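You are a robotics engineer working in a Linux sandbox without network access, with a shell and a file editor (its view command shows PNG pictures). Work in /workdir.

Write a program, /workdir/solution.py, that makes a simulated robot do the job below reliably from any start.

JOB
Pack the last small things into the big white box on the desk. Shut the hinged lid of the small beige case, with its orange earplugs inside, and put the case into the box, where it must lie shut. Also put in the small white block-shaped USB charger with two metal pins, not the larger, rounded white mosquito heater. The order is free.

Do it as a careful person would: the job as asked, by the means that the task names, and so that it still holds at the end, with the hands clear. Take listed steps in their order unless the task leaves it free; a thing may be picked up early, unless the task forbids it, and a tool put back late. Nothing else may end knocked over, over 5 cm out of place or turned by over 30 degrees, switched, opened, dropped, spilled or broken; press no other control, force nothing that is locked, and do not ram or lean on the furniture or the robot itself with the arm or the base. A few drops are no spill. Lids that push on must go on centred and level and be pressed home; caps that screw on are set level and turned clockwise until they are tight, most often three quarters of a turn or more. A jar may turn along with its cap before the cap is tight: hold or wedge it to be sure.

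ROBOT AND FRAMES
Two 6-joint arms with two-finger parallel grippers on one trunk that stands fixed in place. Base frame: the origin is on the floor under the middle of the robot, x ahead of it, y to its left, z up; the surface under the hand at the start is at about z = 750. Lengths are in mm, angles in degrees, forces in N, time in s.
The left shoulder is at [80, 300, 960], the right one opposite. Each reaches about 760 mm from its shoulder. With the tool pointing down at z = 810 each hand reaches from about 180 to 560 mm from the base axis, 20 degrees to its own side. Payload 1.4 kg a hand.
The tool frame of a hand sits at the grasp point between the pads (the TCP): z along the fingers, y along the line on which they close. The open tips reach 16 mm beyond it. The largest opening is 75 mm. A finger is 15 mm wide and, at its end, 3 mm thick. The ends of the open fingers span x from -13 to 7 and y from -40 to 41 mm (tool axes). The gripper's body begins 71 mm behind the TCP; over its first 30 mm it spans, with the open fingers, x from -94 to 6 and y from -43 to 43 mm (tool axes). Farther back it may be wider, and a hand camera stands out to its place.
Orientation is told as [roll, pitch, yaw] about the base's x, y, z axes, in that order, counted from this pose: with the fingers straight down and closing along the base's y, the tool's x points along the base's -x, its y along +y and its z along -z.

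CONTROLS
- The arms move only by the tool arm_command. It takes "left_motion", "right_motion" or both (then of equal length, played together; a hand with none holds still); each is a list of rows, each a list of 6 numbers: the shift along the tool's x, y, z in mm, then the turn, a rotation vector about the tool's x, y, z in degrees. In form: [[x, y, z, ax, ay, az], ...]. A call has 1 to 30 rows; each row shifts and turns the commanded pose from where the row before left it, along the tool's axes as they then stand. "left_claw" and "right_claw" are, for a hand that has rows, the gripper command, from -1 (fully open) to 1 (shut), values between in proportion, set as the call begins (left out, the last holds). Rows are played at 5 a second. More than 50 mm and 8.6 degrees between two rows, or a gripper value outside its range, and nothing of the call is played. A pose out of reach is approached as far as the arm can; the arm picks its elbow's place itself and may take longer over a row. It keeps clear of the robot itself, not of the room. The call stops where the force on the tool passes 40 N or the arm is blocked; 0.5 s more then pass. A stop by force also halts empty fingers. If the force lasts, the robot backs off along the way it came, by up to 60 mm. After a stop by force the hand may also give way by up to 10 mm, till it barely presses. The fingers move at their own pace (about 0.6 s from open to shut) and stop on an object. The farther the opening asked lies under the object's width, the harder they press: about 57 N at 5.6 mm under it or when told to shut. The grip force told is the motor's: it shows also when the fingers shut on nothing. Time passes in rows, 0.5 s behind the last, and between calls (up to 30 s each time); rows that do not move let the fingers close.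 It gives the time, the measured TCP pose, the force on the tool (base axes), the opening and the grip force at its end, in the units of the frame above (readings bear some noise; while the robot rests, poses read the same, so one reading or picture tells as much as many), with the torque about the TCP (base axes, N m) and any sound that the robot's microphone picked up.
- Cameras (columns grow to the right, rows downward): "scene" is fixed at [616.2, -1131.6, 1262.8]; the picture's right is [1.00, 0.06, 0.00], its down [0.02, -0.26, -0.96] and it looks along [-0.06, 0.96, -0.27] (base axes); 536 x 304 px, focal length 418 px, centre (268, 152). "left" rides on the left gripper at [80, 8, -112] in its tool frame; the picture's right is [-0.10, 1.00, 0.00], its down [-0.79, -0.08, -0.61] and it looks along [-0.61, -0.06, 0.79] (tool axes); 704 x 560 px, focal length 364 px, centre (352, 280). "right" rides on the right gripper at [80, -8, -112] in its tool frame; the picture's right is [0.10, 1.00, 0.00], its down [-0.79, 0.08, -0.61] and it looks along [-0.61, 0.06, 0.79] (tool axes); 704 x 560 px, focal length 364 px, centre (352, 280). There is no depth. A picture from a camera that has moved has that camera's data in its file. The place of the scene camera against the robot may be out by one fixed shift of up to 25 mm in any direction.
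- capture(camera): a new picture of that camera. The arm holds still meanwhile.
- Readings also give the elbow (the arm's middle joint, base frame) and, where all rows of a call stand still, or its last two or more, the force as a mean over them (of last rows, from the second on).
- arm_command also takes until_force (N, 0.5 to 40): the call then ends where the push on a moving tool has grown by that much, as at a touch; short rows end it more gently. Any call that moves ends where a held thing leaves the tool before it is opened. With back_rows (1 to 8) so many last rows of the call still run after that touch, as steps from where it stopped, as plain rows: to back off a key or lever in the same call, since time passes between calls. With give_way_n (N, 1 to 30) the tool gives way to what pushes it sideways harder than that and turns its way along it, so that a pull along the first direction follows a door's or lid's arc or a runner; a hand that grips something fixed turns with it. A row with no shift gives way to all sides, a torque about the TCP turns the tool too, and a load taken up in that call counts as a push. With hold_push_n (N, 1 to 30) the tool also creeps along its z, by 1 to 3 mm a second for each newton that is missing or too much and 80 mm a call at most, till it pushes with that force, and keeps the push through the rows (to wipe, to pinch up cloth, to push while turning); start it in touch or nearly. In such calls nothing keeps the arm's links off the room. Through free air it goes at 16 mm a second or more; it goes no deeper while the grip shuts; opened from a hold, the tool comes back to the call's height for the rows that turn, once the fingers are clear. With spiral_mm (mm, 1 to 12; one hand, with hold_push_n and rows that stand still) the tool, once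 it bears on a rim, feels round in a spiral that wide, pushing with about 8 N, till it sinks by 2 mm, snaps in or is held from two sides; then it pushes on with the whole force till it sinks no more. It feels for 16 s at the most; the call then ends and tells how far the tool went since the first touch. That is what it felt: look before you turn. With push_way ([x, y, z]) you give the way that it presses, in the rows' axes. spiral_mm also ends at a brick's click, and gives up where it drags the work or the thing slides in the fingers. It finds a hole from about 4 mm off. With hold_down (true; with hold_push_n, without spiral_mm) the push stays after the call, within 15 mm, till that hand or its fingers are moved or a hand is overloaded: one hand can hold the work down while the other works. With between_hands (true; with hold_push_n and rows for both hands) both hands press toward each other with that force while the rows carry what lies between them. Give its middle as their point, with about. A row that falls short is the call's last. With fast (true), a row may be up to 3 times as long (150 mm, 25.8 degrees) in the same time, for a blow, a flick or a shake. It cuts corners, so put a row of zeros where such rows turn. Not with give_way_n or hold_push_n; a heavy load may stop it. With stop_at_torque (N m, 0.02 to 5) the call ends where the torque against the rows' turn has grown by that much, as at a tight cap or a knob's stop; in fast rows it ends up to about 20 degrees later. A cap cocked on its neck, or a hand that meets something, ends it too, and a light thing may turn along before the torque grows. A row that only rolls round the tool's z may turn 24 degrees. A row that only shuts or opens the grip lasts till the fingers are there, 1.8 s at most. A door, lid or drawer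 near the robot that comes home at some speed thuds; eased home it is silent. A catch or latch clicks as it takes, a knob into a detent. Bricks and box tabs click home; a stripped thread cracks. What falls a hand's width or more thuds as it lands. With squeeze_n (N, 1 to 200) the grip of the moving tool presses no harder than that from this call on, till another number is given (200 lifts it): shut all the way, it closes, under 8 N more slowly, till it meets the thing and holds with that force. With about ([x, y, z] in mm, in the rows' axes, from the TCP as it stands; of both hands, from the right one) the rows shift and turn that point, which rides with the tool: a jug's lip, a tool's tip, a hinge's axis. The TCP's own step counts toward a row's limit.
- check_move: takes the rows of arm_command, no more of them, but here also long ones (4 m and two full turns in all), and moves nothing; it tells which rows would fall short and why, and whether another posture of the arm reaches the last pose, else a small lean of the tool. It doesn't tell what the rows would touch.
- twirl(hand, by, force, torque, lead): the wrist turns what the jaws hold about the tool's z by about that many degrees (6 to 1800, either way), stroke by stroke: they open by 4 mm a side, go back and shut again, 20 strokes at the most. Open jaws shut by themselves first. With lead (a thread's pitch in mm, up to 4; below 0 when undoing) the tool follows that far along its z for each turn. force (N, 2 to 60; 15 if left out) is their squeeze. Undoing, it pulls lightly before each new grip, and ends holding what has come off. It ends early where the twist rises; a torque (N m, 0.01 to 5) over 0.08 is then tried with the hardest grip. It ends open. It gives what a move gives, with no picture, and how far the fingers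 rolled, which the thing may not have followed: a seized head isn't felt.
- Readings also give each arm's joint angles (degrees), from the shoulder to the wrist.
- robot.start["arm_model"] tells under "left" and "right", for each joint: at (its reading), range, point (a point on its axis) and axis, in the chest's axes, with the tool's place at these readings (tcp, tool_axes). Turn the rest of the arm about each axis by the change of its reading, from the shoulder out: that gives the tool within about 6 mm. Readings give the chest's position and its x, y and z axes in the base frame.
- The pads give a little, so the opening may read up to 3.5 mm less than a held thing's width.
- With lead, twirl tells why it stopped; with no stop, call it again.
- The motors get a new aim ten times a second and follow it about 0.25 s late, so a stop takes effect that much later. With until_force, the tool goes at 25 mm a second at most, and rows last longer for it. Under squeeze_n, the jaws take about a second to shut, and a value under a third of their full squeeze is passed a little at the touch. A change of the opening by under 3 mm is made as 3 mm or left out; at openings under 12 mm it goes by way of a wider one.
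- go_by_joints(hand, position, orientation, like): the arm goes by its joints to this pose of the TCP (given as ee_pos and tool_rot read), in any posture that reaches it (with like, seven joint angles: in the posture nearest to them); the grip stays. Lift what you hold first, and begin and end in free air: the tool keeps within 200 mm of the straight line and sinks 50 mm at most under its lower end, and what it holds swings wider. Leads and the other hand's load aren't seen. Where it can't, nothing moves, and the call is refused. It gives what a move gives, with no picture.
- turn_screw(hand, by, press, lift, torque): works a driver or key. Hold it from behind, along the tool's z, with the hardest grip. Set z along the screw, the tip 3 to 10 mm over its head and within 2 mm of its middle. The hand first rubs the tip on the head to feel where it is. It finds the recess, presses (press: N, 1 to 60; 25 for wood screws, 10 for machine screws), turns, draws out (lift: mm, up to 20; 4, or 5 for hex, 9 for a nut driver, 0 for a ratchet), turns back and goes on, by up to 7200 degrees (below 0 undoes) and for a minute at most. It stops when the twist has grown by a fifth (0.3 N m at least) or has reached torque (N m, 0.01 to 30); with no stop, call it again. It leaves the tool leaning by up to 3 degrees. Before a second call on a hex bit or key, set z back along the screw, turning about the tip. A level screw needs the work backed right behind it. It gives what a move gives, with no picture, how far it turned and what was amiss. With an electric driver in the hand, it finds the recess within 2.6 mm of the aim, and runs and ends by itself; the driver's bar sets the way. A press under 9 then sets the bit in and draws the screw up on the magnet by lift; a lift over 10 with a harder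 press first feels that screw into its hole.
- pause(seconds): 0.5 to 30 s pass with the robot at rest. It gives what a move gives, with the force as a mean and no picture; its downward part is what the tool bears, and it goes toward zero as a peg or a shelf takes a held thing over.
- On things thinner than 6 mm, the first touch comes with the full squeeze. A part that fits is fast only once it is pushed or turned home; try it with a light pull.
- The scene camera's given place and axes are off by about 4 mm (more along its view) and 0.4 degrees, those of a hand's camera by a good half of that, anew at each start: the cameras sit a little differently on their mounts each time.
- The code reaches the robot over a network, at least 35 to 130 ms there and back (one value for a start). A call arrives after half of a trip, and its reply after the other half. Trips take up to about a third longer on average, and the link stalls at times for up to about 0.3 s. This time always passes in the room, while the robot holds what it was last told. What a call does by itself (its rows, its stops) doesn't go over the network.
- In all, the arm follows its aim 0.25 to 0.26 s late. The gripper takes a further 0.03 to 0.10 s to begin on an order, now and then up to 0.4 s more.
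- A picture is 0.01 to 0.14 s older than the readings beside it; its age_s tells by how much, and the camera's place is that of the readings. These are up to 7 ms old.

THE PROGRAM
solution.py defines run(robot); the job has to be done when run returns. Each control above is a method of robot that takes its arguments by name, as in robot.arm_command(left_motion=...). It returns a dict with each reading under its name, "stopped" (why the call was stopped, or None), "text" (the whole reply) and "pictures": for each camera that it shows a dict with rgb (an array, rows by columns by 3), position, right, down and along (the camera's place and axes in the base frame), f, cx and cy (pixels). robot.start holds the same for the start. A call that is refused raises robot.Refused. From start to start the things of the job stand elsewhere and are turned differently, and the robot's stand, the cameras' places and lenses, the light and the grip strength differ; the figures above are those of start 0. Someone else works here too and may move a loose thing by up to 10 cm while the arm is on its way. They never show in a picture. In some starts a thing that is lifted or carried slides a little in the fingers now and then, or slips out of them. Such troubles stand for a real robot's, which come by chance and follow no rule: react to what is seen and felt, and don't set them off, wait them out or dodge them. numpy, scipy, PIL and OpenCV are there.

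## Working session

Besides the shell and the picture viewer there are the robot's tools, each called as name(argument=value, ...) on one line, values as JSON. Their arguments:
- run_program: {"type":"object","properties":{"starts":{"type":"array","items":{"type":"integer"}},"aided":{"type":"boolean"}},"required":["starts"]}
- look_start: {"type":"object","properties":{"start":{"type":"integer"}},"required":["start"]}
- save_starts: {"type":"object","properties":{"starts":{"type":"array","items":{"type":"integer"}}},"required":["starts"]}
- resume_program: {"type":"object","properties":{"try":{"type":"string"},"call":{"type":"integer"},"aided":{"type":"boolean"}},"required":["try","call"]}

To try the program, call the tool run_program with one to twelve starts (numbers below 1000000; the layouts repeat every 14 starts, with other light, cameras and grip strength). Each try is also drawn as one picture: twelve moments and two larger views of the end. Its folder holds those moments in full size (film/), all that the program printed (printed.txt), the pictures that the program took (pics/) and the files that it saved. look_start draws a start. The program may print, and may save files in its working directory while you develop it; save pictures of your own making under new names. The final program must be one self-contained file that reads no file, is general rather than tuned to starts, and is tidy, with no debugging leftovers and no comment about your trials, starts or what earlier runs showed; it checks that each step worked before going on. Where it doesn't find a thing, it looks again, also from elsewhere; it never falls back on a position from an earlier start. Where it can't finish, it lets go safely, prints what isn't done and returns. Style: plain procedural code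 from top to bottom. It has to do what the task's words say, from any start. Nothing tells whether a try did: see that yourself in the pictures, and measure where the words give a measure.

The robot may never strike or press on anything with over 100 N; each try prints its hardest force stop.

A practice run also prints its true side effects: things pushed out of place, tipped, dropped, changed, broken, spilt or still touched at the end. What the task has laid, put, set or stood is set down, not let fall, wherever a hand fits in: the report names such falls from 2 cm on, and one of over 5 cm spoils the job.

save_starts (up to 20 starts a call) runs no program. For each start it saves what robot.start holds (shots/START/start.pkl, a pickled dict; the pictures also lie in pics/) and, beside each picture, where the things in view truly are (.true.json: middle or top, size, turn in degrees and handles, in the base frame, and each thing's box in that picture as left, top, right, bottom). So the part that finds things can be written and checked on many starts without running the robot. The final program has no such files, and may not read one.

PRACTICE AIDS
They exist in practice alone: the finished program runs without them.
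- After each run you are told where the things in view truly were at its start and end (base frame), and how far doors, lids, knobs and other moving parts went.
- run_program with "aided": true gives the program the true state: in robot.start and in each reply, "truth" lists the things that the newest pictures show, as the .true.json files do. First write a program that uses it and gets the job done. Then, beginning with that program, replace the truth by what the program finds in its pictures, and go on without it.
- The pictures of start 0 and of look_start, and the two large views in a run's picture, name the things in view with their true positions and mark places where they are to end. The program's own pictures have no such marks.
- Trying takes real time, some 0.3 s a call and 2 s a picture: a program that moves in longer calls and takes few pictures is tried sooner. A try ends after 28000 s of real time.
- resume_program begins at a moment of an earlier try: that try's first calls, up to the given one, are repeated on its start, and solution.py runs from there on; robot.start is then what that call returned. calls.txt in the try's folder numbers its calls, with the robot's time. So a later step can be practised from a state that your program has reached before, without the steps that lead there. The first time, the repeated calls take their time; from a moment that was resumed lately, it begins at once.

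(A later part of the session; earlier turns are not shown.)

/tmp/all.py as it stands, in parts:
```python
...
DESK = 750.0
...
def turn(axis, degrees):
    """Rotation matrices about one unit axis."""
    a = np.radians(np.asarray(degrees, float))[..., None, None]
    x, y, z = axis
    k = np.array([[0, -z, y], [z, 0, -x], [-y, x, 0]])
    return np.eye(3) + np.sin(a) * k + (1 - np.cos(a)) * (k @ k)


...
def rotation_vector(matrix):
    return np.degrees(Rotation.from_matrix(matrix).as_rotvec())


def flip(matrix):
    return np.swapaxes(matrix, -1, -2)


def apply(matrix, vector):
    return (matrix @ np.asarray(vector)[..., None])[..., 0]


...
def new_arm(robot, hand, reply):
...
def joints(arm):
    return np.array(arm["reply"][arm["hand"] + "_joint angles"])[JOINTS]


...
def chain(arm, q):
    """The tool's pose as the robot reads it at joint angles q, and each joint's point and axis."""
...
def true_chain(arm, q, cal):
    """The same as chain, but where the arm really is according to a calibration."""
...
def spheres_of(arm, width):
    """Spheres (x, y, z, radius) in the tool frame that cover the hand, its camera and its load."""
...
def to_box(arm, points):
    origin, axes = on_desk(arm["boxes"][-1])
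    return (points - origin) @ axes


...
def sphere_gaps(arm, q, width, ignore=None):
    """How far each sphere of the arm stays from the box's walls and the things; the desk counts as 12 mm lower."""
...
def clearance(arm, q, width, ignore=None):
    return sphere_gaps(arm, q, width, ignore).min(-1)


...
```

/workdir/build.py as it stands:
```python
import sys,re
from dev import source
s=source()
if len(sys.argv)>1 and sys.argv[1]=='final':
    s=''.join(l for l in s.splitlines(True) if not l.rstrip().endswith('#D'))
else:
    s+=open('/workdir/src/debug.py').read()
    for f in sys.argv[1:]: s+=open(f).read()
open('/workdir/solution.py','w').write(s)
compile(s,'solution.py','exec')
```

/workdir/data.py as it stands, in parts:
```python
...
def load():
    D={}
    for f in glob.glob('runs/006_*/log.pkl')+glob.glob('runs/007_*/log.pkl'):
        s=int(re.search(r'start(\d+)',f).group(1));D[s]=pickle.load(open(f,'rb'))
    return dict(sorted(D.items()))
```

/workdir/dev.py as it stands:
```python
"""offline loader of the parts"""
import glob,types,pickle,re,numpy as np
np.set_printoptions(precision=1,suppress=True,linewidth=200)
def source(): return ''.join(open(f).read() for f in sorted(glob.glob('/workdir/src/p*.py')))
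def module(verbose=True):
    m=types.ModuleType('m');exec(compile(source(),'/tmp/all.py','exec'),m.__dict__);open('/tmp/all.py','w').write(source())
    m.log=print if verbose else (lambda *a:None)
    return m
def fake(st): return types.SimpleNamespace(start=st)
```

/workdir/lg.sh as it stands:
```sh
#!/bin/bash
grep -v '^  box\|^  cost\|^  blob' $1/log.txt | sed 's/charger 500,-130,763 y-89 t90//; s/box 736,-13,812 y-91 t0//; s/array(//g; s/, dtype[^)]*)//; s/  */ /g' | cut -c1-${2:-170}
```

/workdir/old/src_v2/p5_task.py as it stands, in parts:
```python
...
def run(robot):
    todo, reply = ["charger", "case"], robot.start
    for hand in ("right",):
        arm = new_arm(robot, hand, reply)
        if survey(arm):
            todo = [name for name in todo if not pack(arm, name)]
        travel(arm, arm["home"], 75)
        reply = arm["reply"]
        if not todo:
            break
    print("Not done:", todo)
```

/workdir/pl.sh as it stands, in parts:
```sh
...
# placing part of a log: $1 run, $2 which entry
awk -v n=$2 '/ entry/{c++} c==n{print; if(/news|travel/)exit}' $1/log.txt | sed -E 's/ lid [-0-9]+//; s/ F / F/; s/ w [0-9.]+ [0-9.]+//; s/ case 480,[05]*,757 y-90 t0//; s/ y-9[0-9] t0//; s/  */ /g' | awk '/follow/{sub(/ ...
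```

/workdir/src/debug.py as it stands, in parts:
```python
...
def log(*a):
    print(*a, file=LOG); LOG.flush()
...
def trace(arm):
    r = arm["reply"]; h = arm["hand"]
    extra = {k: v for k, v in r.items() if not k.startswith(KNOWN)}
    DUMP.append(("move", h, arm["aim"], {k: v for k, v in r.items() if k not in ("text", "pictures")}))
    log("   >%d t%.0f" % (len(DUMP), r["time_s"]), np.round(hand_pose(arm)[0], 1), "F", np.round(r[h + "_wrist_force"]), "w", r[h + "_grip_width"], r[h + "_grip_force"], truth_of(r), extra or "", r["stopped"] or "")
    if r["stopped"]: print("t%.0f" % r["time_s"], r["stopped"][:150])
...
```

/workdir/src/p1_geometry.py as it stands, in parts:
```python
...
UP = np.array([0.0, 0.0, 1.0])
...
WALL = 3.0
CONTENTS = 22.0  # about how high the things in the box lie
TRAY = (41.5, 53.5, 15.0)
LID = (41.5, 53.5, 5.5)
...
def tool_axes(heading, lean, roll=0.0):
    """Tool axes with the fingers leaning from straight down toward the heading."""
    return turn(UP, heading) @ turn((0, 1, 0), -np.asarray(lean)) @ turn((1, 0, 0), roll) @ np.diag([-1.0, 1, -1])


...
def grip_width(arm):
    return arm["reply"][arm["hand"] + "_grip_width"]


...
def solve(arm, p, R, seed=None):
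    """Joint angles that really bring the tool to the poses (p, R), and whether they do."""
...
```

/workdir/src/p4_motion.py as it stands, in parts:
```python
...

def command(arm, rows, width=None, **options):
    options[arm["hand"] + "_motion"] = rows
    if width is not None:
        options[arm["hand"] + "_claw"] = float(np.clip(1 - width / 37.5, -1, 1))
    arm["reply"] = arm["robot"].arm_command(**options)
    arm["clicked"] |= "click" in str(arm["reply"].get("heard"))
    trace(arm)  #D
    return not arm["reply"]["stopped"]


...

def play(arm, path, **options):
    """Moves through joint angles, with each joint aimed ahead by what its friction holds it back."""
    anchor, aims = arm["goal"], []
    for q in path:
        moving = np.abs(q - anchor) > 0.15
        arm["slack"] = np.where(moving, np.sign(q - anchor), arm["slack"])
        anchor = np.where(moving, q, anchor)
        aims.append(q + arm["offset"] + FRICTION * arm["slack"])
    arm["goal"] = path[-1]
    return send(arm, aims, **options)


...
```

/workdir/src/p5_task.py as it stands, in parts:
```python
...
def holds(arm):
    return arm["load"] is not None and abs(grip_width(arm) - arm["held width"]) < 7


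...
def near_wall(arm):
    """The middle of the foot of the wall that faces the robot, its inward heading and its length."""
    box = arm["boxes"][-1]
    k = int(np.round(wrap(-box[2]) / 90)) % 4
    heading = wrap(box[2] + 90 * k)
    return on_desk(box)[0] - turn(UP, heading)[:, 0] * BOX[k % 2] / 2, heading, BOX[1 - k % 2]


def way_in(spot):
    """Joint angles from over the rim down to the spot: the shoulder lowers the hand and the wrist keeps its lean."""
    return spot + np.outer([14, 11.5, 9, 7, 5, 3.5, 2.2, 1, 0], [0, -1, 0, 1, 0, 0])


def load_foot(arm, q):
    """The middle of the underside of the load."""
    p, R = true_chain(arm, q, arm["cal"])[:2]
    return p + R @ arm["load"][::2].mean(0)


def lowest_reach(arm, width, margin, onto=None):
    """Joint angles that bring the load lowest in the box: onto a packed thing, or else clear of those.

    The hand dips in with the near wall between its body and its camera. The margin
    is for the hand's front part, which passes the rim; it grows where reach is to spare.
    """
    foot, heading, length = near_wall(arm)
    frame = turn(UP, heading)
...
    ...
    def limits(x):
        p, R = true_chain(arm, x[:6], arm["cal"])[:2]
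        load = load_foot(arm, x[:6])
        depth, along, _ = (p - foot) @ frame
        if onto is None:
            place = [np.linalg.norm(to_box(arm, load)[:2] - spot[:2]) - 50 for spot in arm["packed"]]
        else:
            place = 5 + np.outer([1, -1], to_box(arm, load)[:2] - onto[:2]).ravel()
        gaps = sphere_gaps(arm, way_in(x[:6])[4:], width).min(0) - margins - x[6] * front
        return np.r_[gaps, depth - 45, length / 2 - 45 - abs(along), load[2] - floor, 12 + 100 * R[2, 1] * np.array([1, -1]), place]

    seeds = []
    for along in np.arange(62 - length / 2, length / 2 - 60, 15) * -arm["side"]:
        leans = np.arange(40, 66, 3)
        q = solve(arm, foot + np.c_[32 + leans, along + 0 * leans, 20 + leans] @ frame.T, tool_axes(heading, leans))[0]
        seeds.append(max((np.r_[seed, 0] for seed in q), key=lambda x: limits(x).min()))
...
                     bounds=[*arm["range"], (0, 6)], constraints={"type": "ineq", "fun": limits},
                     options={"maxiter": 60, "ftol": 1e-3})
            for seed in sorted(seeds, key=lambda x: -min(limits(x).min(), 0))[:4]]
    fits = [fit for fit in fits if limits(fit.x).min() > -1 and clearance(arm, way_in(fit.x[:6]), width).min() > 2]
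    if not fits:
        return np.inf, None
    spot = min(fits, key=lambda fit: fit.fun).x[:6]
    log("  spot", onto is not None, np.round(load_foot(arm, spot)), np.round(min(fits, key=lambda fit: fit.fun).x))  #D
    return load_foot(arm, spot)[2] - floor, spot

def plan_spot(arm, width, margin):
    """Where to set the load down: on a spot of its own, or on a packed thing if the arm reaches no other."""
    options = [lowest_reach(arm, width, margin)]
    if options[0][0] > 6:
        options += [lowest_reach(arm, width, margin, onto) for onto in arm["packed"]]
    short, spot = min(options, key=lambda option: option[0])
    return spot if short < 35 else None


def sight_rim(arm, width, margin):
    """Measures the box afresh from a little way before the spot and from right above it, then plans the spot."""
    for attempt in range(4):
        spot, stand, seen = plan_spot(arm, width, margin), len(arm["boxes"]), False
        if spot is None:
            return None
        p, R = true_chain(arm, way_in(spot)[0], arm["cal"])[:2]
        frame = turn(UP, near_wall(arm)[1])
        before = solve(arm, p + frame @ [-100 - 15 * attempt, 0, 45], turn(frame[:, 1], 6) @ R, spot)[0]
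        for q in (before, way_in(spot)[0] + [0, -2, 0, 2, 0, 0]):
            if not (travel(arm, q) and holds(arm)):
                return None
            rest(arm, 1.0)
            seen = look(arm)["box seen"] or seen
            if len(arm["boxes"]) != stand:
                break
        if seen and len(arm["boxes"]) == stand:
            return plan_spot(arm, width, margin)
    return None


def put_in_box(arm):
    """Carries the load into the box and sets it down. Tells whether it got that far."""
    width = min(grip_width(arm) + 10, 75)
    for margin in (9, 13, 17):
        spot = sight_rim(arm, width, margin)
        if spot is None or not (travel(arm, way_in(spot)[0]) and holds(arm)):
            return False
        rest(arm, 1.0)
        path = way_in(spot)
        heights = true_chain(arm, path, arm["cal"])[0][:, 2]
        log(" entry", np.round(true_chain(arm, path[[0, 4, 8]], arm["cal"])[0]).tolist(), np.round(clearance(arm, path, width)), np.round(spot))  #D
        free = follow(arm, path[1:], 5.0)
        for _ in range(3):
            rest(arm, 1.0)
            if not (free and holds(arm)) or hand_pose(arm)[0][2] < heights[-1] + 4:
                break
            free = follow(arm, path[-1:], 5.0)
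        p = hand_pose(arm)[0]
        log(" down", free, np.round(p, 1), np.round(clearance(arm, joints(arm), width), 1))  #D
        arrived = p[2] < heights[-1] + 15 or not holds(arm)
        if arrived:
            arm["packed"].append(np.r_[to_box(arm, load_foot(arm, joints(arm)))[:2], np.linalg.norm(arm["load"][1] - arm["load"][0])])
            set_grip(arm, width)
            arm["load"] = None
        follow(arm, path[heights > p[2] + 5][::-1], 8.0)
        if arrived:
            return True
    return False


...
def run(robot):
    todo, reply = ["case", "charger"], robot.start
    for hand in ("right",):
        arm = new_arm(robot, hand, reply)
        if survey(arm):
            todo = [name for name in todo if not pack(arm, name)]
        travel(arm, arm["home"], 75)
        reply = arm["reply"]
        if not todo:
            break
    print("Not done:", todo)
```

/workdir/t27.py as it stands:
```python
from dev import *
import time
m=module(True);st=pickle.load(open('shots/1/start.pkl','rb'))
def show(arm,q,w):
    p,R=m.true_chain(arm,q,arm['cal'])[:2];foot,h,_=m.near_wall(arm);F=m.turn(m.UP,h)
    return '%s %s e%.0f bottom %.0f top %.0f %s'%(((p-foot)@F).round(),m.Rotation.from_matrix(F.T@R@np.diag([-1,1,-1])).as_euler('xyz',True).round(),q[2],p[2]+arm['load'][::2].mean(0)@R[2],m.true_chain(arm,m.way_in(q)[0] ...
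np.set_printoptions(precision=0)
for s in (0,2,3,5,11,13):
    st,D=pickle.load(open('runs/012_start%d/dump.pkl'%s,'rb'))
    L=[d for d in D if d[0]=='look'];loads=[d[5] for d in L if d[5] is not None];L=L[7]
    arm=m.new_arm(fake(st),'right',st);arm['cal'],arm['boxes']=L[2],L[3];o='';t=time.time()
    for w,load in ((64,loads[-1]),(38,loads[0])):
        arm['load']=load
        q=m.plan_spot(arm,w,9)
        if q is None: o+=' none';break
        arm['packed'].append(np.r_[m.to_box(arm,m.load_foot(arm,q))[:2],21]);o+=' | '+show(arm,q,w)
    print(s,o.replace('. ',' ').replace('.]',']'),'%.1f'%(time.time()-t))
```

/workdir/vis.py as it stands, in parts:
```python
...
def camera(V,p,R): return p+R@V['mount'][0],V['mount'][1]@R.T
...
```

resume_program(try="018_start2", call=90, aided=true)

```text
start 2: the program ran to its end; ended at 197 s after 42 calls; force stops 0; side effects: usb charger is still touched; picture: runs/020_start2/film.png
truly, at the start (base frame, mm): earplug case lid middle [508.0, 50.0, 785.0], turned to 100.0 degrees (shut 0.0, open 115.0); beige earplug case middle [480.0, 50.0, 757.0], turned -90.0 degrees; big white box middle [736.0, -13.0, 812.0], turned -91.0 degrees; white usb charger middle [500.0, -130.0, 763.0], turned -89.0 degrees; orange earplug middle [474.0, 50.0, 759.0], turned 0.0 degrees; orange earplug middle [486.0, 50.0, 759.0], turned -179.0 degrees; white carton of cotton pads middle [668.0, 122.0, 762.0], turned -91.0 degrees; flat white carton of floss middle [733.0, 121.0, 758.0], turned -91.0 degrees; thick white supply flex middle [614.0, 612.0, 738.0]
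truly, at the end (base frame, mm): big white box middle [736.0, -13.0, 812.0], turned -91.0 degrees; white usb charger middle [647.0, -71.0, 1004.0], turned -134.0 degrees; broad white shoe cloth carton middle [735.0, -136.0, 762.0], turned -91.0 degrees; black comb middle [726.0, -2.0, 755.0], turned -95.0 degrees; cap of the hair oil bottle middle [776.0, -60.0, 766.0], turned -92.0 degrees; brown bottle of toner middle [801.0, -96.0, 766.0], turned 89.0 degrees; slim white toothbrush carton middle [739.0, 52.0, 762.0], turned -91.0 degrees; white tube of shampoo middle [779.0, 19.0, 760.0], turned -92.0 degrees; brown bottle of hair oil middle [808.0, -61.0, 766.0], turned -92.0 degrees; white carton of cotton pads middle [668.0, 122.0, 762.0], turned -91.0 degrees; cap of the toner bottle middle [833.0, -96.0, 766.0], turned 89.0 degrees; small yellow pack of plasters middle [833.0, -18.0, 759.0], turned -93.0 degrees; flat white carton of floss middle [733.0, 121.0, 758.0], turned -91.0 degrees; white carton of cotton buds middle [812.0, 85.0, 765.0], turned -91.0 degrees; white carton of thread middle [805.0, 119.0, 762.0], turned -91.0 degrees; flat usb plug of the long grey cable middle [884.0, -72.0, 754.0], turned 83.0 degrees
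truly, parts that move: earplug case lid turns from 0 (shut) to 115 (open) degrees: 100 at the start, 100 to 100 on the way, 100 at the end
42/-1 42/-1, 40/-1 40/-1, 37/-2 37/-2, 33/-2 33/-3, 30/-4 30/-4, 32/-4 32/-5, 35/-4 35/-4, 38/-4 38/-3, 40/-3 40/-3, 43/-2 43/-2,
30/-3
30/-5
32/-36 195.00 [643.0, -73.0, 972.0]
642,973 642,974 642,974 642,975 642,977 643,980 643,982 644,985 645,988 645,990 645,992 646,995 646,997 647,1000 31/-2 197.00
```

```bash
cd /workdir; for s in 2 11 13 3 20 22; do echo $s; grep -B1 -A2 ' down ' runs/018_start$s/log.txt | grep '>' | sed -E 's/ F \[[^]]*\]//; s/ lid [-0-9]+//; s/box 736,-13,812 y-91 t0//; s/charger 500,-130,763 y-89 t90//; s/  */ /g' | awk 'NR%3!=0' | cut -c1-150; grep news runs/018_start$s/log.txt | tr '\n' ' '; echo; done
```

```text
2
 >65 t110 [672.4 -96.2 792.4] w 53.0 30.6 case 690,-95,782 y-90 t5 
 >66 t112 [673.4 -95.8 789.3] w 63.2 0.0 case 694,-89,775 y-97 t26 
 >127 t228 [674.3 -47.3 792.8] w 27.5 31.6 case 696,-87,778 y-96 t41 charger 710,-43,790 y-137 t97 {'stops so far': '2, the hardest at 40 N'} 
 >128 t230 [673.8 -47.6 792.6] w 37.7 0.1 case 696,-88,774 y-96 t24 charger 707,-41,778 y176 t100 {'stops so far': '2, the hardest at 40 N'} 
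 news 2480 0  news 1964 0 
11
 >64 t114 [724.8 -78.9 803.2] w 53.2 33.4 case 714,-90,797 y-86 t16 
 >65 t116 [724.5 -79.2 799.5] w 63.2 0.1 case 716,-88,774 y-85 t15 
 >108 t192 [732.2 -80.2 816.5] w 27.6 33.4 case 716,-88,773 y-85 t15 charger 736,-90,814 y-159 t108 
 >109 t194 [730.6 -80.8 813.6] w 37.6 0.1 case 717,-87,775 y-84 t22 charger 746,-82,797 y65 t73 
 news 3316 0  news 4460 80 
13
 >63 t108 [724.5 -84.5 804.2] w 53.5 31.0 case 713,-88,797 y-86 t15 
 >64 t109 [725.4 -84.3 796.8] w 63.4 0.0 case 728,-85,766 y-89 t14 
 >103 t178 [729.9 -87.9 813.5] w 27.4 33.0 case 728,-85,766 y-89 t14 charger 727,-90,805 y-176 t108 
 >104 t180 [729.2 -87.9 810.6] w 37.6 0.0 case 729,-85,766 y-89 t15 charger 759,-87,786 y-5 t75 
 news 1784 0  news 1308 0 
3
 >63 t103 [709. -74.1 795.5] w 53.2 30.3 case 707,-88,787 y-88 t12 
 >64 t104 [710.9 -74.4 797.8] w 63.5 0.1 case 724,-85,766 y-89 t14 
 >102 t171 [713.2 -75.2 816.5] w 27.4 29.1 case 724,-85,766 y-89 t14 charger 725,-86,807 y-133 t97 
 >103 t173 [713.1 -74. 816.8] w 37.6 0.1 case 726,-85,766 y-87 t14 charger 745,-87,789 y-1 t76 
 news 1872 0  news 1812 0 
20
 >69 t122 [689.7 -98.6 793.6] w 62.9 0.0 case 712,-87,773 y-96 t17 
 >70 t124 [ 680.1 -101.4 799.1] w 62.9 0.0 case 715,-89,772 y-91 t25 
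 >107 t193 [695.9 -98.5 812.3] w 37.4 0.2 case 726,-84,766 y-92 t14 charger 744,-96,789 y2 t76 
 >108 t195 [697.4 -99.7 821.8] w 37.4 0.0 case 726,-84,766 y-92 t14 charger 744,-96,789 y2 t76 
 news 3704 0  news 3728 0 
22
 >62 t114 [692.2 -86.2 793.4] w 53.3 32.4 case 707,-91,784 y-90 t7 
 >63 t116 [692.7 -86.1 793.8] w 63.3 0.0 case 711,-88,774 y-88 t14 
 >105 t193 [699.8 -83.3 814.8] w 27.8 33.6 case 712,-88,774 y-88 t14 charger 722,-89,810 y-148 t100 
 >106 t194 [698.5 -84.1 813.8] w 37.7 0.0 case 712,-89,774 y-88 t15 charger 723,-87,801 y87 t89 
 news 2564 0  news 2264 0 
```

```bash
cd /workdir; python3 - <<'E'
import pickle,numpy as np,cv2
rows=[]
for s in (2,11,13,3,20,22):
    P=pickle.load(open('runs/018_start%d/peeks.pkl'%s,'rb'))
    ims=[]
    f=lambda p:np.uint8(np.clip((np.exp(p['colours'])-10)*1.3,0,255)*p['shown'][...,None])
    ims=[f(P[0][0]),f(P[0][1]),np.uint8(P[0][2])[...,None].repeat(3,2)*255,f(P[-1][1]),np.uint8(P[-1][2])[...,None].repeat(3,2)*255]
    rows.append(np.concatenate([i[::-1,::-1] for i in ims],1))
im=np.concatenate(rows,0);cv2.imwrite('m.png',cv2.resize(im[...,::-1],None,fx=1.5,fy=1.5))
E
```

```text
(no output)
```

View /workdir/m.png

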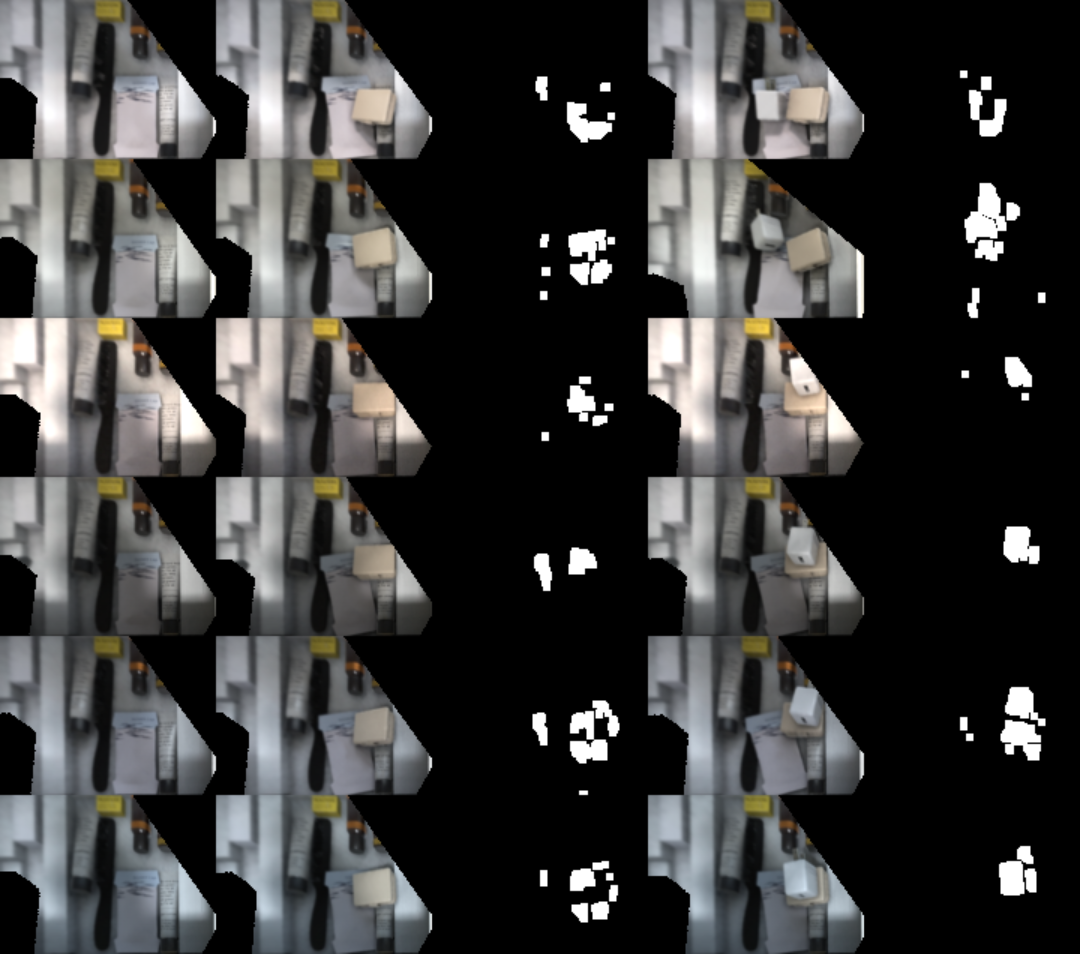

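```bash
cd /workdir; python3 - <<'E'
s=open('src/p4_motion.py').read()
a=s.index('def command'); b=s.index('def play')
s=s[:a]+'''def take_reply(arm, reply):
    """Notes a reply. After a stop the robot's commanded pose is the measured one."""
    arm["reply"] = reply
    arm["clicked"] |= "click" in str(reply.get("heard"))
    trace(arm)  #D
    if reply["stopped"]:
        arm["goal"] = arm["aim"] = joints(arm)
        arm["slack"] = arm["offset"] = np.zeros(6)
    return not reply["stopped"]


def command(arm, rows, width=None, **options):
    options[arm["hand"] + "_motion"] = rows
    if width is not None:
        options[arm["hand"] + "_claw"] = float(np.clip(1 - width / 37.5, -1, 1))
    return take_reply(arm, arm["robot"].arm_command(**options))


def set_grip(arm, width, **options):
    return command(arm, [[0.0] * 6] * 4, width, **options)


def rest(arm, seconds):
    return take_reply(arm, {**arm["reply"], **arm["robot"].pause(seconds=seconds)})


def send(arm, waypoints, width=None, step=30.0, still=1):
    """Leads the commanded pose through joint angles. False if the robot stopped on the way.

    A nearly straight elbow is moved slowly, as the hand strays from its readings otherwise.
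    """
    aims = [arm["aim"]]
    for aim in np.clip(waypoints, *(arm["range"] + [-1.8, 1.8]).T):
        fine = np.linspace(aims[-1], aim, 80)
        p, R = chain(arm, fine)[:2]
        change = np.abs(fine[1] - fine[0])
        need = np.max([np.linalg.norm(np.diff(p, axis=0), axis=1) / step,
                       np.linalg.norm(rotation_vector(flip(R[:-1]) @ R[1:]), axis=1) / 7,
                       np.maximum(change.max() / 7, change[2] / np.interp(fine[1:, 2], [40, 52], [0.7, 7]))], 0)
        need = np.r_[0, np.cumsum(need + 1e-9)]
        shares = np.interp(np.linspace(0, need[-1], int(need[-1]) + 2)[1:], need, np.linspace(0, 1, 80))
        aims += list(fine[0] + np.outer(shares, aim - fine[0]))
    p, R = chain(arm, np.array(aims))[:2]
    rows = np.c_[apply(flip(R[:-1]), np.diff(p, axis=0)), rotation_vector(flip(R[:-1]) @ R[1:])]
    rows = rows.tolist() + [[0.0] * 6] * still
    arm["aim"] = aims[-1]
    return all(command(arm, rows[first:first + 30], width) for first in range(0, len(rows), 30))


'''+s[b:]
open('src/p4_motion.py','w').write(s)
s=open('src/p5_task.py').read()
s=s.replace('''    fits = [minimize(lambda x: (load_foot(arm, x[:6])[2] - DESK - 0.2 * x[2] - 0.25 * x[6]) / 10, seed, method="SLSQP",
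                     bounds''','''    def cost(x):
        _, along, height = (load_foot(arm, x[:6]) - foot) @ frame
        return (height - SIDE * arm["side"] * along - 0.2 * x[2] - 0.25 * x[6]) / 10

    fits = [minimize(cost, seed, method="SLSQP", bounds''').replace('length / 2 - 45 - abs(along)','length / 2 - 30 - abs(along)')
open('src/p5_task.py','w').write(s)
E
cat > t28.py <<'E'
from dev import *
m=module(False)
for s in (0,3,11):
    st,D=pickle.load(open('runs/012_start%d/dump.pkl'%s,'rb'))
    L=[d for d in D if d[0]=='look'];loads=[d[5] for d in L if d[5] is not None];L=L[7]
    arm=m.new_arm(fake(st),'right',st);arm['cal'],arm['boxes']=L[2],L[3];arm['load']=loads[-1]
    foot,h,_=m.near_wall(arm);F=m.turn(m.UP,h)
    for w in (60,48,35):
      o=[]
      for m.SIDE in (0,0.3,0.6,1.0):
        q=m.lowest_reach(arm,w,9)[1];p,R=m.true_chain(arm,q,arm['cal'])[:2]
        o.append('%s %s'%(((m.load_foot(arm,q)-foot)@F+[622,-13,750]).round(),m.Rotation.from_matrix(F.T@R@np.diag([-1,1,-1])).as_euler('xyz',True).round()))
      print(s,w,' | '.join(o).replace('.',''))
E
python3 t28.py
```

```text
0 60 [703 -93 772] [  3 -43  -1] | [ 705 -101  773] [ -4 -44   2] | [ 707 -106  774] [-10 -45   6] | [ 707 -106  774] [-10 -45   6]
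0 48 [703 -99 772] [  4 -43  -2] | [ 704 -107  772] [ -4 -43   2] | [ 705 -112  774] [-10 -44   5] | [ 705 -112  774] [-10 -44   5]
0 35 [ 703 -103  772] [  4 -43  -2] | [ 704 -114  772] [ -6 -43   3] | [ 705 -117  773] [ -9 -43   5] | [ 704 -117  773] [ -9 -43   5]
3 60 [714 -85 783] [ 11 -50  -5] | [715 -90 783] [  7 -51  -2] | [ 719 -103  790] [ -4 -55  -1] | [ 727 -114  799] [-14 -60   3]
3 48 [712 -92 781] [ 11 -49  -6] | [713 -97 782] [  6 -50  -2] | [ 721 -109  789] [ -6 -55   3] | [ 724 -118  795] [-13 -58   3]
3 35 [712 -95 781] [ 10 -49  -6] | [ 715 -104  782] [  3 -51  -2] | [ 719 -115  787] [ -3 -54  -3] | [ 721 -119  789] [ -7 -55  -1]
11 60 [719 -86 789] [ 11 -53  -5] | [720 -89 789] [  9 -53  -3] | [ 721 -100  795] [ -0 -56  -2] | [ 731 -113  805] [ -7 -63  -4]
11 48 [718 -92 788] [ 11 -52  -5] | [718 -95 788] [  8 -53  -2] | [ 721 -106  794] [ -1 -56  -1] | [ 729 -119  803] [-11 -61   0]
11 35 [717 -95 787] [ 11 -51  -5] | [ 719 -100  788] [  5 -53  -1] | [ 724 -117  795] [ -4 -57  -2] | [ 725 -119  796] [ -6 -58  -1]
```

```bash
cd /workdir; python3 - <<'E'
s=open('src/p5_task.py').read()
a=s.index('def lowest_reach'); b=s.index('def sight_rim')
s=s[:a]+'''def plan_spot(arm, width, margin):
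    """Joint angles that bring the load low in the box, off the walls and clear of what was packed before.

    The hand dips in with the near wall between its body and its camera. Only the corner next to
    the shoulder is within reach, so each thing goes far into it, to leave room for the next.
    """
    foot, heading, length = near_wall(arm)
    frame = turn(UP, heading)
    front = np.r_[spheres_of(arm, width)[:, 2] > -95, [False] * 5]

    def limits(x):
        q, spare = x[:6], x[6]
        gaps = sphere_gaps(arm, way_in(q)[4:], width).min(0) - np.where(front, margin + spare, margin - 2)
        load, slant = load_foot(arm, q), 100 * true_chain(arm, q, arm["cal"])[1][2, 1]
        depth, along, height = (load - foot) @ frame
        apart = [np.linalg.norm(to_box(arm, load)[:2] - spot) - 49 for spot in arm["packed"]]
        return np.r_[gaps, depth - 55, length / 2 - 30 - abs(along), height - CONTENTS, 12 - slant, 12 + slant, apart]

    def cost(x):
        _, along, height = (load_foot(arm, x[:6]) - foot) @ frame
        return (height - 0.6 * arm["side"] * along - 0.2 * x[2] - 0.25 * x[6]) / 10

    seeds, leans = [], np.arange(40, 66, 3)
    for along in arm["side"] * np.arange(length / 2 - 62, 60 - length / 2, -15):
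        q = solve(arm, foot + np.c_[32 + leans, along + 0 * leans, 20 + leans] @ frame.T, tool_axes(heading, leans))[0]
        seeds.append(max(np.c_[q, 0 * leans], key=lambda x: limits(x).min()))
    fits = [minimize(cost, seed, method="SLSQP", bounds=[*arm["range"], (0, 5)],
                     constraints={"type": "ineq", "fun": limits}, options={"maxiter": 60, "ftol": 1e-3})
            for seed in sorted(seeds, key=lambda x: -min(limits(x).min(), 0))[:4]]
    for fit in sorted(fits, key=lambda fit: fit.fun):
        spot = fit.x[:6]
        log("  spot", np.round(load_foot(arm, spot)), np.round(fit.x), np.round(limits(fit.x).min(), 1))  #D
        if (limits(fit.x).min() > -1 and load_foot(arm, spot)[2] < HIGHEST_RELEASE - 3
                and clearance(arm, way_in(spot), width).min() > 2):
            return spot
    return None


'''+s[b:]
s=s.replace('''            arm["packed"].append(np.r_[to_box(arm, load_foot(arm, joints(arm)))[:2], np.linalg.norm(arm["load"][1] - arm["load"][0])])
''','''            arm["packed"].append(to_box(arm, load_foot(arm, joints(arm)))[:2])
''')
s=s.replace('arrived = p[2] < heights[-1] + 15 or not holds(arm)','arrived = (p[2] < heights[-1] + 15 and load_foot(arm, joints(arm))[2] < HIGHEST_RELEASE) or not holds(arm)')
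s=s.replace('todo, reply = ["case", "charger"]','todo, reply = ["charger", "case"]').replace('min(grip_width(arm) + 10, 75)','min(grip_width(arm) + 9, 75)')
open('src/p5_task.py','w').write(s)
s=open('src/p1_geometry.py').read()
s=s.replace('CONTENTS = 22.0  # about how high the things in the box lie\n','CONTENTS = 20.0  # about how high the things in the box lie\nHIGHEST_RELEASE = DESK + CONTENTS + 35\n')
open('src/p1_geometry.py','w').write(s)
s=open('t27.py').read()
s=s.replace("((64,loads[-1]),(38,loads[0]))","((37,loads[0]),(62,loads[-1]))").replace("np.r_[m.to_box(arm,m.load_foot(arm,q))[:2],21]","m.to_box(arm,m.load_foot(arm,q))[:2]")
open('t27.py','w').write(s)
E
python3 t27.py | grep spot | paste - -; python3 build.py
cat > sm.py <<'E'
"""one line a start from a run's dump"""
import sys,glob,pickle,re,numpy as np
for d in sorted(glob.glob('runs/%s_*'%sys.argv[1]),key=lambda d:int(d.split('start')[1])):
    st,D=pickle.load(open(d+'/dump.pkl','rb'));L=open(d+'/log.txt').read()
    o=d.split('_')[1]+' t%d'%[x for x in D if x[0]=='move'][-1][3]['time_s']
    o+=' lid%d grip%d entry%d'%(L.count('lid plan'),L.count('grip plan')//2,L.count(' entry'))
    last={};prev=None;ev=[]
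    for i,x in enumerate(D):
        if x[0]!='move':continue
        r=x[3];h=x[1]
        if r['stopped']: ev.append('%d:%s'%(i+1,re.sub(r'^stopped.*?: ','',r['stopped'])[:28]))
        for t in r.get('truth',[]):
            n=t['name']
            k='case' if 'beige' in n else 'chg' if 'usb charger' in n else 'box' if 'big white' in n else None
            if not k: continue
            c=np.array(t['centre'])
            if k in last and r[h+'_grip_force']<10 and prev[h+'_grip_force']>10 and last[k][0][2]>775 and c[0]>625 and abs(last[k][0][2]-c[2])>0.5 and k!='box': ev.append('%s rel %d,%d,%d'%(k,*last[k][0]))
            if k in last and np.linalg.norm(c[:2]-last[k][0][:2])>(8 if k=='box' else 25) and c[2]<(775 if k!='box' else 999) and last[k][0][2]<(775 if k!='box' else 999): ev.append('%d:%s MOVED %d,%d'%(i+1,k,*c[:2]))
            last[k]=(c,t)
        prev=r
    print(o,' '.join('%s %d,%d,%d t%d'%(k,*c,t['tilt']) for k,(c,t) in sorted(last.items()) if k!='box' or abs(c[0]-736)>1.5),'|',*ev,'| news',re.findall(r'news (\d+ \d+)',L))
E
```

```text
  spot [ 702. -167.  770.] [ 16.  79.  28.  31. 108.   7.   0.] -0.0	  spot [ 700. -118.  773.] [16. 79. 28. 29. 96. 14.  0.] -0.0
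  spot [ 678. -130.  770.] [ 21.  70.  45.  16. 114.  14.   0.] -0.0	  spot [670. -82. 770.] [21. 73. 39. 21. 99. 20.  0.] -0.0
  spot [ 728. -106.  785.] [ 22.  80.  28.  22. 116.  10.   0.] -0.0	  spot [683. -98. 784.] [ 21.  77.  28.  37. 108.  10.   0.] -15.1
  spot [723. -57. 786.] [ 21.  81.  28.  20. 102.  11.   0.] -0.0	  spot [ 720. -114.  778.] [ 20.  80.  28.  25. 111.  18.   0.] -0.0
  spot [719. -65. 784.] [ 21.  81.  28.  22. 101.  20.   0.] -0.0	  spot [ 736. -109.  788.] [ 21.  81.  28.  21. 116.  10.   0.] 0.0
  spot [ 698. -101.  795.] [ 20.  77.  28.  35. 108.  11.   0.] -13.8	  spot [734. -61. 793.] [ 21.  81.  28.  18. 101.  11.   0.] -0.0
  spot [ 739. -116.  786.] [ 20.  81.  28.  22. 114.  15.   0.] -0.0	  spot [733. -67. 789.] [20. 81. 28. 20. 99. 16.  0.] -0.0
```

run_program(starts=[2,11,23,24,25,26,27,28], aided=true)

```text
start 2: the program ran to its end; ended at 600 s after 293 calls; force stops 7, the hardest at 40 N; side effects: beige earplug case was let fall 2 cm into its place; picture: runs/021_start2/film.png
truly, at the start (base frame, mm): earplug case lid middle [508.0, 50.0, 785.0], turned to 100.0 degrees (shut 0.0, open 115.0); beige earplug case middle [480.0, 50.0, 757.0], turned -90.0 degrees; big white box middle [736.0, -13.0, 812.0], turned -91.0 degrees; white usb charger middle [500.0, -130.0, 763.0], turned -89.0 degrees; orange earplug middle [474.0, 50.0, 759.0], turned 0.0 degrees; orange earplug middle [486.0, 50.0, 759.0], turned -179.0 degrees; white carton of cotton pads middle [668.0, 122.0, 762.0], turned -91.0 degrees; flat white carton of floss middle [733.0, 121.0, 758.0], turned -91.0 degrees; thick white supply flex middle [614.0, 612.0, 738.0]
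truly, at the end (base frame, mm): earplug case lid middle [732.0, -83.0, 777.0], turned to -0.0 degrees (shut 0.0, open 115.0); beige earplug case middle [730.0, -83.0, 766.0], turned -83.0 degrees; big white box middle [736.0, -13.0, 812.0], turned -91.0 degrees; white carton of cotton pads middle [668.0, 122.0, 762.0], turned -91.0 degrees; flat white carton of floss middle [733.0, 121.0, 758.0], turned -91.0 degrees; thick white supply flex middle [614.0, 612.0, 738.0]; orange earplug middle [730.0, -88.0, 768.0], turned 167.0 degrees; orange earplug middle [737.0, -93.0, 766.0], turned -42.0 degrees
truly, parts that move: earplug case lid turns from 0 (shut) to 115 (open) degrees: 100 at the start, -0 to 100 on the way, -0 at the end; red switch of the socket block turns from -12 (shut) to 12 (open) degrees: -12 at the start, -12 to -12 on the way, -12 at the end
t182 stopped in row 25 (right hand): the force on the tool passed its limit at 40 N (the readings are from after the stop); the commanded pose is now the m
t233 stopped in row 26 (right hand): the force on the tool passed its limit at 40 N (the readings are from after the stop); the commanded pose is now the m
t325 stopped in row 25 (right hand): the force on the tool passed its limit at 40 N (the readings are from after the stop); the commanded pose is now the m
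t358 stopped in row 25 (right hand): the force on the tool passed its limit at 40 N (the readings are from after the stop); the commanded pose is now the m
t429 stopped in row 11 (right hand): the force on the tool passed its limit at 40 N (the readings are from after the stop); the commanded pose is now the m
t475 stopped in row 20 (right hand): the force on the tool passed its limit at 40 N (the readings are from after the stop); the commanded pose is now the m
t574 stopped in row 3 (right hand): the force on the tool passed its limit at 40 N (the readings are from after the stop); the commanded pose is now the me
Not done: []

start 11: the program ran to its end; ended at 224 s after 115 calls; force stops 0; side effects: none; picture: runs/021_start11/film.png
truly, at the start (base frame, mm): earplug case lid middle [508.0, 50.0, 785.0], turned to 100.0 degrees (shut 0.0, open 115.0); beige earplug case middle [480.0, 50.0, 757.0], turned -90.0 degrees; big white box middle [736.0, -13.0, 812.0], turned -91.0 degrees; white usb charger middle [500.0, -130.0, 763.0], turned -89.0 degrees; orange earplug middle [474.0, 50.0, 759.0], turned 0.0 degrees; orange earplug middle [486.0, 50.0, 759.0], turned -179.0 degrees; white carton of cotton pads middle [668.0, 122.0, 762.0], turned -91.0 degrees; flat white carton of floss middle [733.0, 121.0, 758.0], turned -91.0 degrees; thick white supply flex middle [614.0, 612.0, 738.0]; slim white toothbrush carton middle [739.0, 53.0, 762.0], turned -91.0 degrees; cap of the shampoo tube middle [722.0, 21.0, 767.0], turned -92.0 degrees
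truly, at the end (base frame, mm): earplug case lid middle [741.0, -77.0, 777.0], turned to -0.0 degrees (shut 0.0, open 115.0); beige earplug case middle [739.0, -77.0, 766.0], turned -82.0 degrees; big white box middle [736.0, -13.0, 812.0], turned -91.0 degrees; white carton of cotton pads middle [668.0, 122.0, 762.0], turned -91.0 degrees; pale pouch with a shower cap middle [685.0, -49.0, 759.0]; flat white carton of floss middle [733.0, 121.0, 758.0], turned -91.0 degrees; thick white supply flex middle [614.0, 612.0, 738.0]; orange earplug middle [751.0, -84.0, 765.0], turned 176.0 degrees; orange earplug middle [746.0, -73.0, 766.0], turned 165.0 degrees; slim white toothbrush carton middle [739.0, 53.0, 762.0], turned -91.0 degrees; cap of the shampoo tube middle [722.0, 21.0, 767.0], turned -92.0 degrees
truly, parts that move: earplug case lid turns from 0 (shut) to 115 (open) degrees: 100 at the start, -0 to 100 on the way, -0 at the end
Not done: []

start 23: the program ran to its end; ended at 227 s after 116 calls; force stops 0; side effects: none; picture: runs/021_start23/film.png
truly, at the start (base frame, mm): earplug case lid middle [508.0, 50.0, 785.0], turned to 100.0 degrees (shut 0.0, open 115.0); beige earplug case middle [480.0, 50.0, 757.0], turned -90.0 degrees; big white box middle [736.0, -13.0, 812.0], turned -91.0 degrees; white usb charger middle [500.0, -130.0, 763.0], turned -89.0 degrees; orange earplug middle [474.0, 50.0, 759.0], turned 0.0 degrees; orange earplug middle [486.0, 50.0, 759.0], turned -179.0 degrees; cap of the body lotion tube middle [637.0, -95.0, 767.0], turned -91.0 degrees; white tube of body lotion middle [690.0, -95.0, 760.0], turned -91.0 degrees; broad white shoe cloth carton middle [735.0, -136.0, 762.0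], turned -91.0 degrees; pale pouch with a shower cap middle [686.0, -49.0, 759.0]; thick white supply flex middle [614.0, 612.0, 738.0]
truly, at the end (base frame, mm): earplug case lid middle [740.0, -66.0, 777.0], turned to -0.0 degrees (shut 0.0, open 115.0); beige earplug case middle [737.0, -66.0, 767.0], turned -95.0 degrees; big white box middle [736.0, -13.0, 812.0], turned -91.0 degrees; white usb charger middle [720.0, -124.0, 785.0], turned 136.0 degrees; cap of the body lotion tube middle [637.0, -95.0, 767.0], turned -91.0 degrees; white tube of body lotion middle [690.0, -95.0, 760.0], turned -91.0 degrees; broad white shoe cloth carton middle [735.0, -136.0, 762.0], turned -91.0 degrees; pale pouch with a shower cap middle [686.0, -49.0, 759.0]; thick white supply flex middle [614.0, 612.0, 738.0]; orange earplug middle [747.0, -75.0, 765.0], turned 157.0 degrees; orange earplug middle [742.0, -61.0, 767.0], turned 135.0 degrees
truly, parts that move: earplug case lid turns from 0 (shut) to 115 (open) degrees: 100 at the start, -0 to 100 on the way, -0 at the end; red switch of the socket block turns from -12 (shut) to 12 (open) degrees: -12 at the start, -12 to -12 on the way, -12 at the end
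Not done: []

start 24: the program ran to its end; ended at 244 s after 122 calls; force stops 0; side effects: none; picture: runs/021_start24/film.png
truly, at the start (base frame, mm): earplug case lid middle [508.0, 50.0, 785.0], turned to 100.0 degrees (shut 0.0, open 115.0); beige earplug case middle [480.0, 50.0, 757.0], turned -90.0 degrees; big white box middle [736.0, -13.0, 812.0], turned -91.0 degrees; white usb charger middle [500.0, -130.0, 763.0], turned -89.0 degrees; orange earplug middle [474.0, 50.0, 759.0], turned 0.0 degrees; orange earplug middle [486.0, 50.0, 759.0], turned -179.0 degrees; cap of the body lotion tube middle [637.0, -95.0, 767.0], turned -91.0 degrees; white tube of body lotion middle [690.0, -95.0, 760.0], turned -91.0 degrees; broad white shoe cloth carton middle [735.0, -136.0, 762.0], turned -91.0 degrees; pale pouch with a shower cap middle [686.0, -49.0, 759.0]; thick white supply flex middle [614.0, 612.0, 738.0]; cap of the shampoo tube middle [722.0, 21.0, 767.0], turned -92.0 degrees
truly, at the end (base frame, mm): earplug case lid middle [741.0, -71.0, 777.0], turned to -0.0 degrees (shut 0.0, open 115.0); beige earplug case middle [738.0, -71.0, 766.0], turned -89.0 degrees; big white box middle [736.0, -13.0, 812.0], turned -91.0 degrees; white usb charger middle [722.0, -125.0, 785.0], turned 142.0 degrees; cap of the body lotion tube middle [637.0, -94.0, 767.0], turned -91.0 degrees; white tube of body lotion middle [690.0, -95.0, 760.0], turned -91.0 degrees; broad white shoe cloth carton middle [735.0, -136.0, 762.0], turned -91.0 degrees; pale pouch with a shower cap middle [685.0, -49.0, 759.0]; thick white supply flex middle [614.0, 612.0, 738.0]; orange earplug middle [748.0, -80.0, 765.0], turned 169.0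 degrees; orange earplug middle [745.0, -66.0, 766.0], turned -45.0 degrees; cap of the shampoo tube middle [722.0, 21.0, 767.0], turned -92.0 degrees
truly, parts that move: earplug case lid turns from 0 (shut) to 115 (open) degrees: 100 at the start, -0 to 100 on the way, -0 at the end
Not done: []

start 25: the program ran to its end; ended at 284 s after 149 calls; force stops 0; side effects: beige earplug case was let fall 2 cm into its place; picture: runs/021_start25/film.png
truly, at the start (base frame, mm): earplug case lid middle [508.0, 50.0, 785.0], turned to 100.0 degrees (shut 0.0, open 115.0); beige earplug case middle [480.0, 50.0, 757.0], turned -90.0 degrees; big white box middle [736.0, -13.0, 812.0], turned -91.0 degrees; white usb charger middle [500.0, -130.0, 763.0], turned -89.0 degrees; orange earplug middle [474.0, 50.0, 759.0], turned 0.0 degrees; orange earplug middle [486.0, 50.0, 759.0], turned -179.0 degrees; white carton of cotton pads middle [668.0, 122.0, 762.0], turned -91.0 degrees; pale pouch with a shower cap middle [686.0, -49.0, 759.0]; flat white carton of floss middle [733.0, 121.0, 758.0], turned -91.0 degrees; thick white supply flex middle [614.0, 612.0, 738.0]; slim white toothbrush carton middle [739.0, 53.0, 762.0], turned -91.0 degrees
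truly, at the end (base frame, mm): earplug case lid middle [738.0, -70.0, 777.0], turned to -0.0 degrees (shut 0.0, open 115.0); beige earplug case middle [735.0, -70.0, 767.0], turned -92.0 degrees; big white box middle [735.0, -13.0, 812.0], turned -92.0 degrees; white carton of cotton pads middle [668.0, 122.0, 762.0], turned -92.0 degrees; pale pouch with a shower cap middle [685.0, -50.0, 759.0]; flat white carton of floss middle [733.0, 120.0, 758.0], turned -92.0 degrees; thick white supply flex middle [614.0, 612.0, 738.0]; orange earplug middle [745.0, -79.0, 765.0], turned -10.0 degrees; orange earplug middle [744.0, -63.0, 765.0], turned 155.0 degrees; slim white toothbrush carton middle [739.0, 52.0, 762.0], turned -92.0 degrees
truly, parts that move: earplug case lid turns from 0 (shut) to 115 (open) degrees: 100 at the start, -0 to 100 on the way, -0 at the end; red switch of the socket block turns from -12 (shut) to 12 (open) degrees: -12 at the start, -12 to -12 on the way, -12 at the end
Not done: ['charger']

start 26: the program ran to its end; ended at 234 s after 127 calls; force stops 0; side effects: none; picture: runs/021_start26/film.png
truly, at the start (base frame, mm): earplug case lid middle [508.0, 50.0, 785.0], turned to 100.0 degrees (shut 0.0, open 115.0); beige earplug case middle [480.0, 50.0, 757.0], turned -90.0 degrees; big white box middle [736.0, -13.0, 812.0], turned -91.0 degrees; white usb charger middle [500.0, -130.0, 763.0], turned -89.0 degrees; orange earplug middle [474.0, 50.0, 759.0], turned 0.0 degrees; orange earplug middle [486.0, 50.0, 759.0], turned -179.0 degrees; white carton of cotton pads middle [668.0, 122.0, 762.0], turned -91.0 degrees; flat white carton of floss middle [733.0, 121.0, 758.0], turned -91.0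 degrees; thick white supply flex middle [614.0, 612.0, 738.0]; slim white toothbrush carton middle [739.0, 53.0, 762.0], turned -91.0 degrees; cap of the shampoo tube middle [722.0, 21.0, 767.0], turned -92.0 degrees
truly, at the end (base frame, mm): earplug case lid middle [743.0, -68.0, 777.0], turned to -0.0 degrees (shut 0.0, open 115.0); beige earplug case middle [739.0, -68.0, 767.0], turned -85.0 degrees; big white box middle [736.0, -13.0, 812.0], turned -91.0 degrees; white carton of cotton pads middle [668.0, 122.0, 762.0], turned -91.0 degrees; flat white carton of floss middle [733.0, 121.0, 758.0], turned -91.0 degrees; thick white supply flex middle [614.0, 612.0, 738.0]; orange earplug middle [750.0, -76.0, 765.0], turned 7.0 degrees; slim white toothbrush carton middle [739.0, 53.0, 762.0], turned -91.0 degrees; cap of the shampoo tube middle [722.0, 21.0, 767.0], turned -92.0 degrees; orange earplug middle [747.0, -61.0, 766.0], turned -175.0 degrees
truly, parts that move: earplug case lid turns from 0 (shut) to 115 (open) degrees: 100 at the start, -0 to 100 on the way, -0 at the end; red switch of the socket block turns from -12 (shut) to 12 (open) degrees: -12 at the start, -12 to -12 on the way, -12 at the end
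Not done: []

start 27: the program ran to its end; ended at 229 s after 121 calls; force stops 0; side effects: none; picture: runs/021_start27/film.png
truly, at the start (base frame, mm): earplug case lid middle [508.0, 50.0, 785.0], turned to 100.0 degrees (shut 0.0, open 115.0); beige earplug case middle [480.0, 50.0, 757.0], turned -90.0 degrees; big white box middle [736.0, -13.0, 812.0], turned -91.0 degrees; white usb charger middle [500.0, -130.0, 763.0], turned -89.0 degrees; orange earplug middle [474.0, 50.0, 759.0], turned 0.0 degrees; orange earplug middle [486.0, 50.0, 759.0], turned -179.0 degrees; thick white supply flex middle [614.0, 612.0, 738.0]
truly, at the end (base frame, mm): earplug case lid middle [744.0, -60.0, 776.0], turned to -0.0 degrees (shut 0.0, open 115.0); beige earplug case middle [742.0, -60.0, 765.0], turned -85.0 degrees; big white box middle [736.0, -13.0, 812.0], turned -91.0 degrees; thick white supply flex middle [614.0, 612.0, 738.0]; orange earplug middle [753.0, -67.0, 764.0], turned 5.0 degrees
truly, parts that move: earplug case lid turns from 0 (shut) to 115 (open) degrees: 100 at the start, -0 to 100 on the way, -0 at the end
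Not done: []

start 28: the program ran to its end; ended at 225 s after 122 calls; force stops 0; side effects: none; picture: runs/021_start28/film.png
truly, at the start (base frame, mm): earplug case lid middle [508.0, 0.0, 785.0], turned to 100.0 degrees (shut 0.0, open 115.0); beige earplug case middle [480.0, 0.0, 757.0], turned -90.0 degrees; big white box middle [736.0, -63.0, 812.0], turned -91.0 degrees; white usb charger middle [500.0, -180.0, 763.0], turned -89.0 degrees; orange earplug middle [474.0, 0.0, 759.0], turned 0.0 degrees; orange earplug middle [486.0, 0.0, 759.0], turned -179.0 degrees; thick white supply flex middle [614.0, 562.0, 738.0]; white carton of cotton pads middle [668.0, 72.0, 762.0], turned -91.0 degrees; flat white carton of floss middle [733.0, 71.0, 758.0], turned -91.0 degrees
truly, at the end (base frame, mm): earplug case lid middle [727.0, -133.0, 778.0], turned to -0.0 degrees (shut 0.0, open 115.0); beige earplug case middle [725.0, -132.0, 768.0], turned -98.0 degrees; big white box middle [736.0, -63.0, 812.0], turned -91.0 degrees; thick white supply flex middle [614.0, 562.0, 738.0]; white carton of cotton pads middle [668.0, 72.0, 762.0], turned -91.0 degrees; orange earplug middle [734.0, -142.0, 766.0], turned 162.0 degrees; orange earplug middle [734.0, -126.0, 768.0], turned 148.0 degrees; flat white carton of floss middle [733.0, 71.0, 758.0], turned -91.0 degrees
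truly, parts that move: earplug case lid turns from 0 (shut) to 115 (open) degrees: 100 at the start, -0 to 100 on the way, -0 at the end
Not done: []
```

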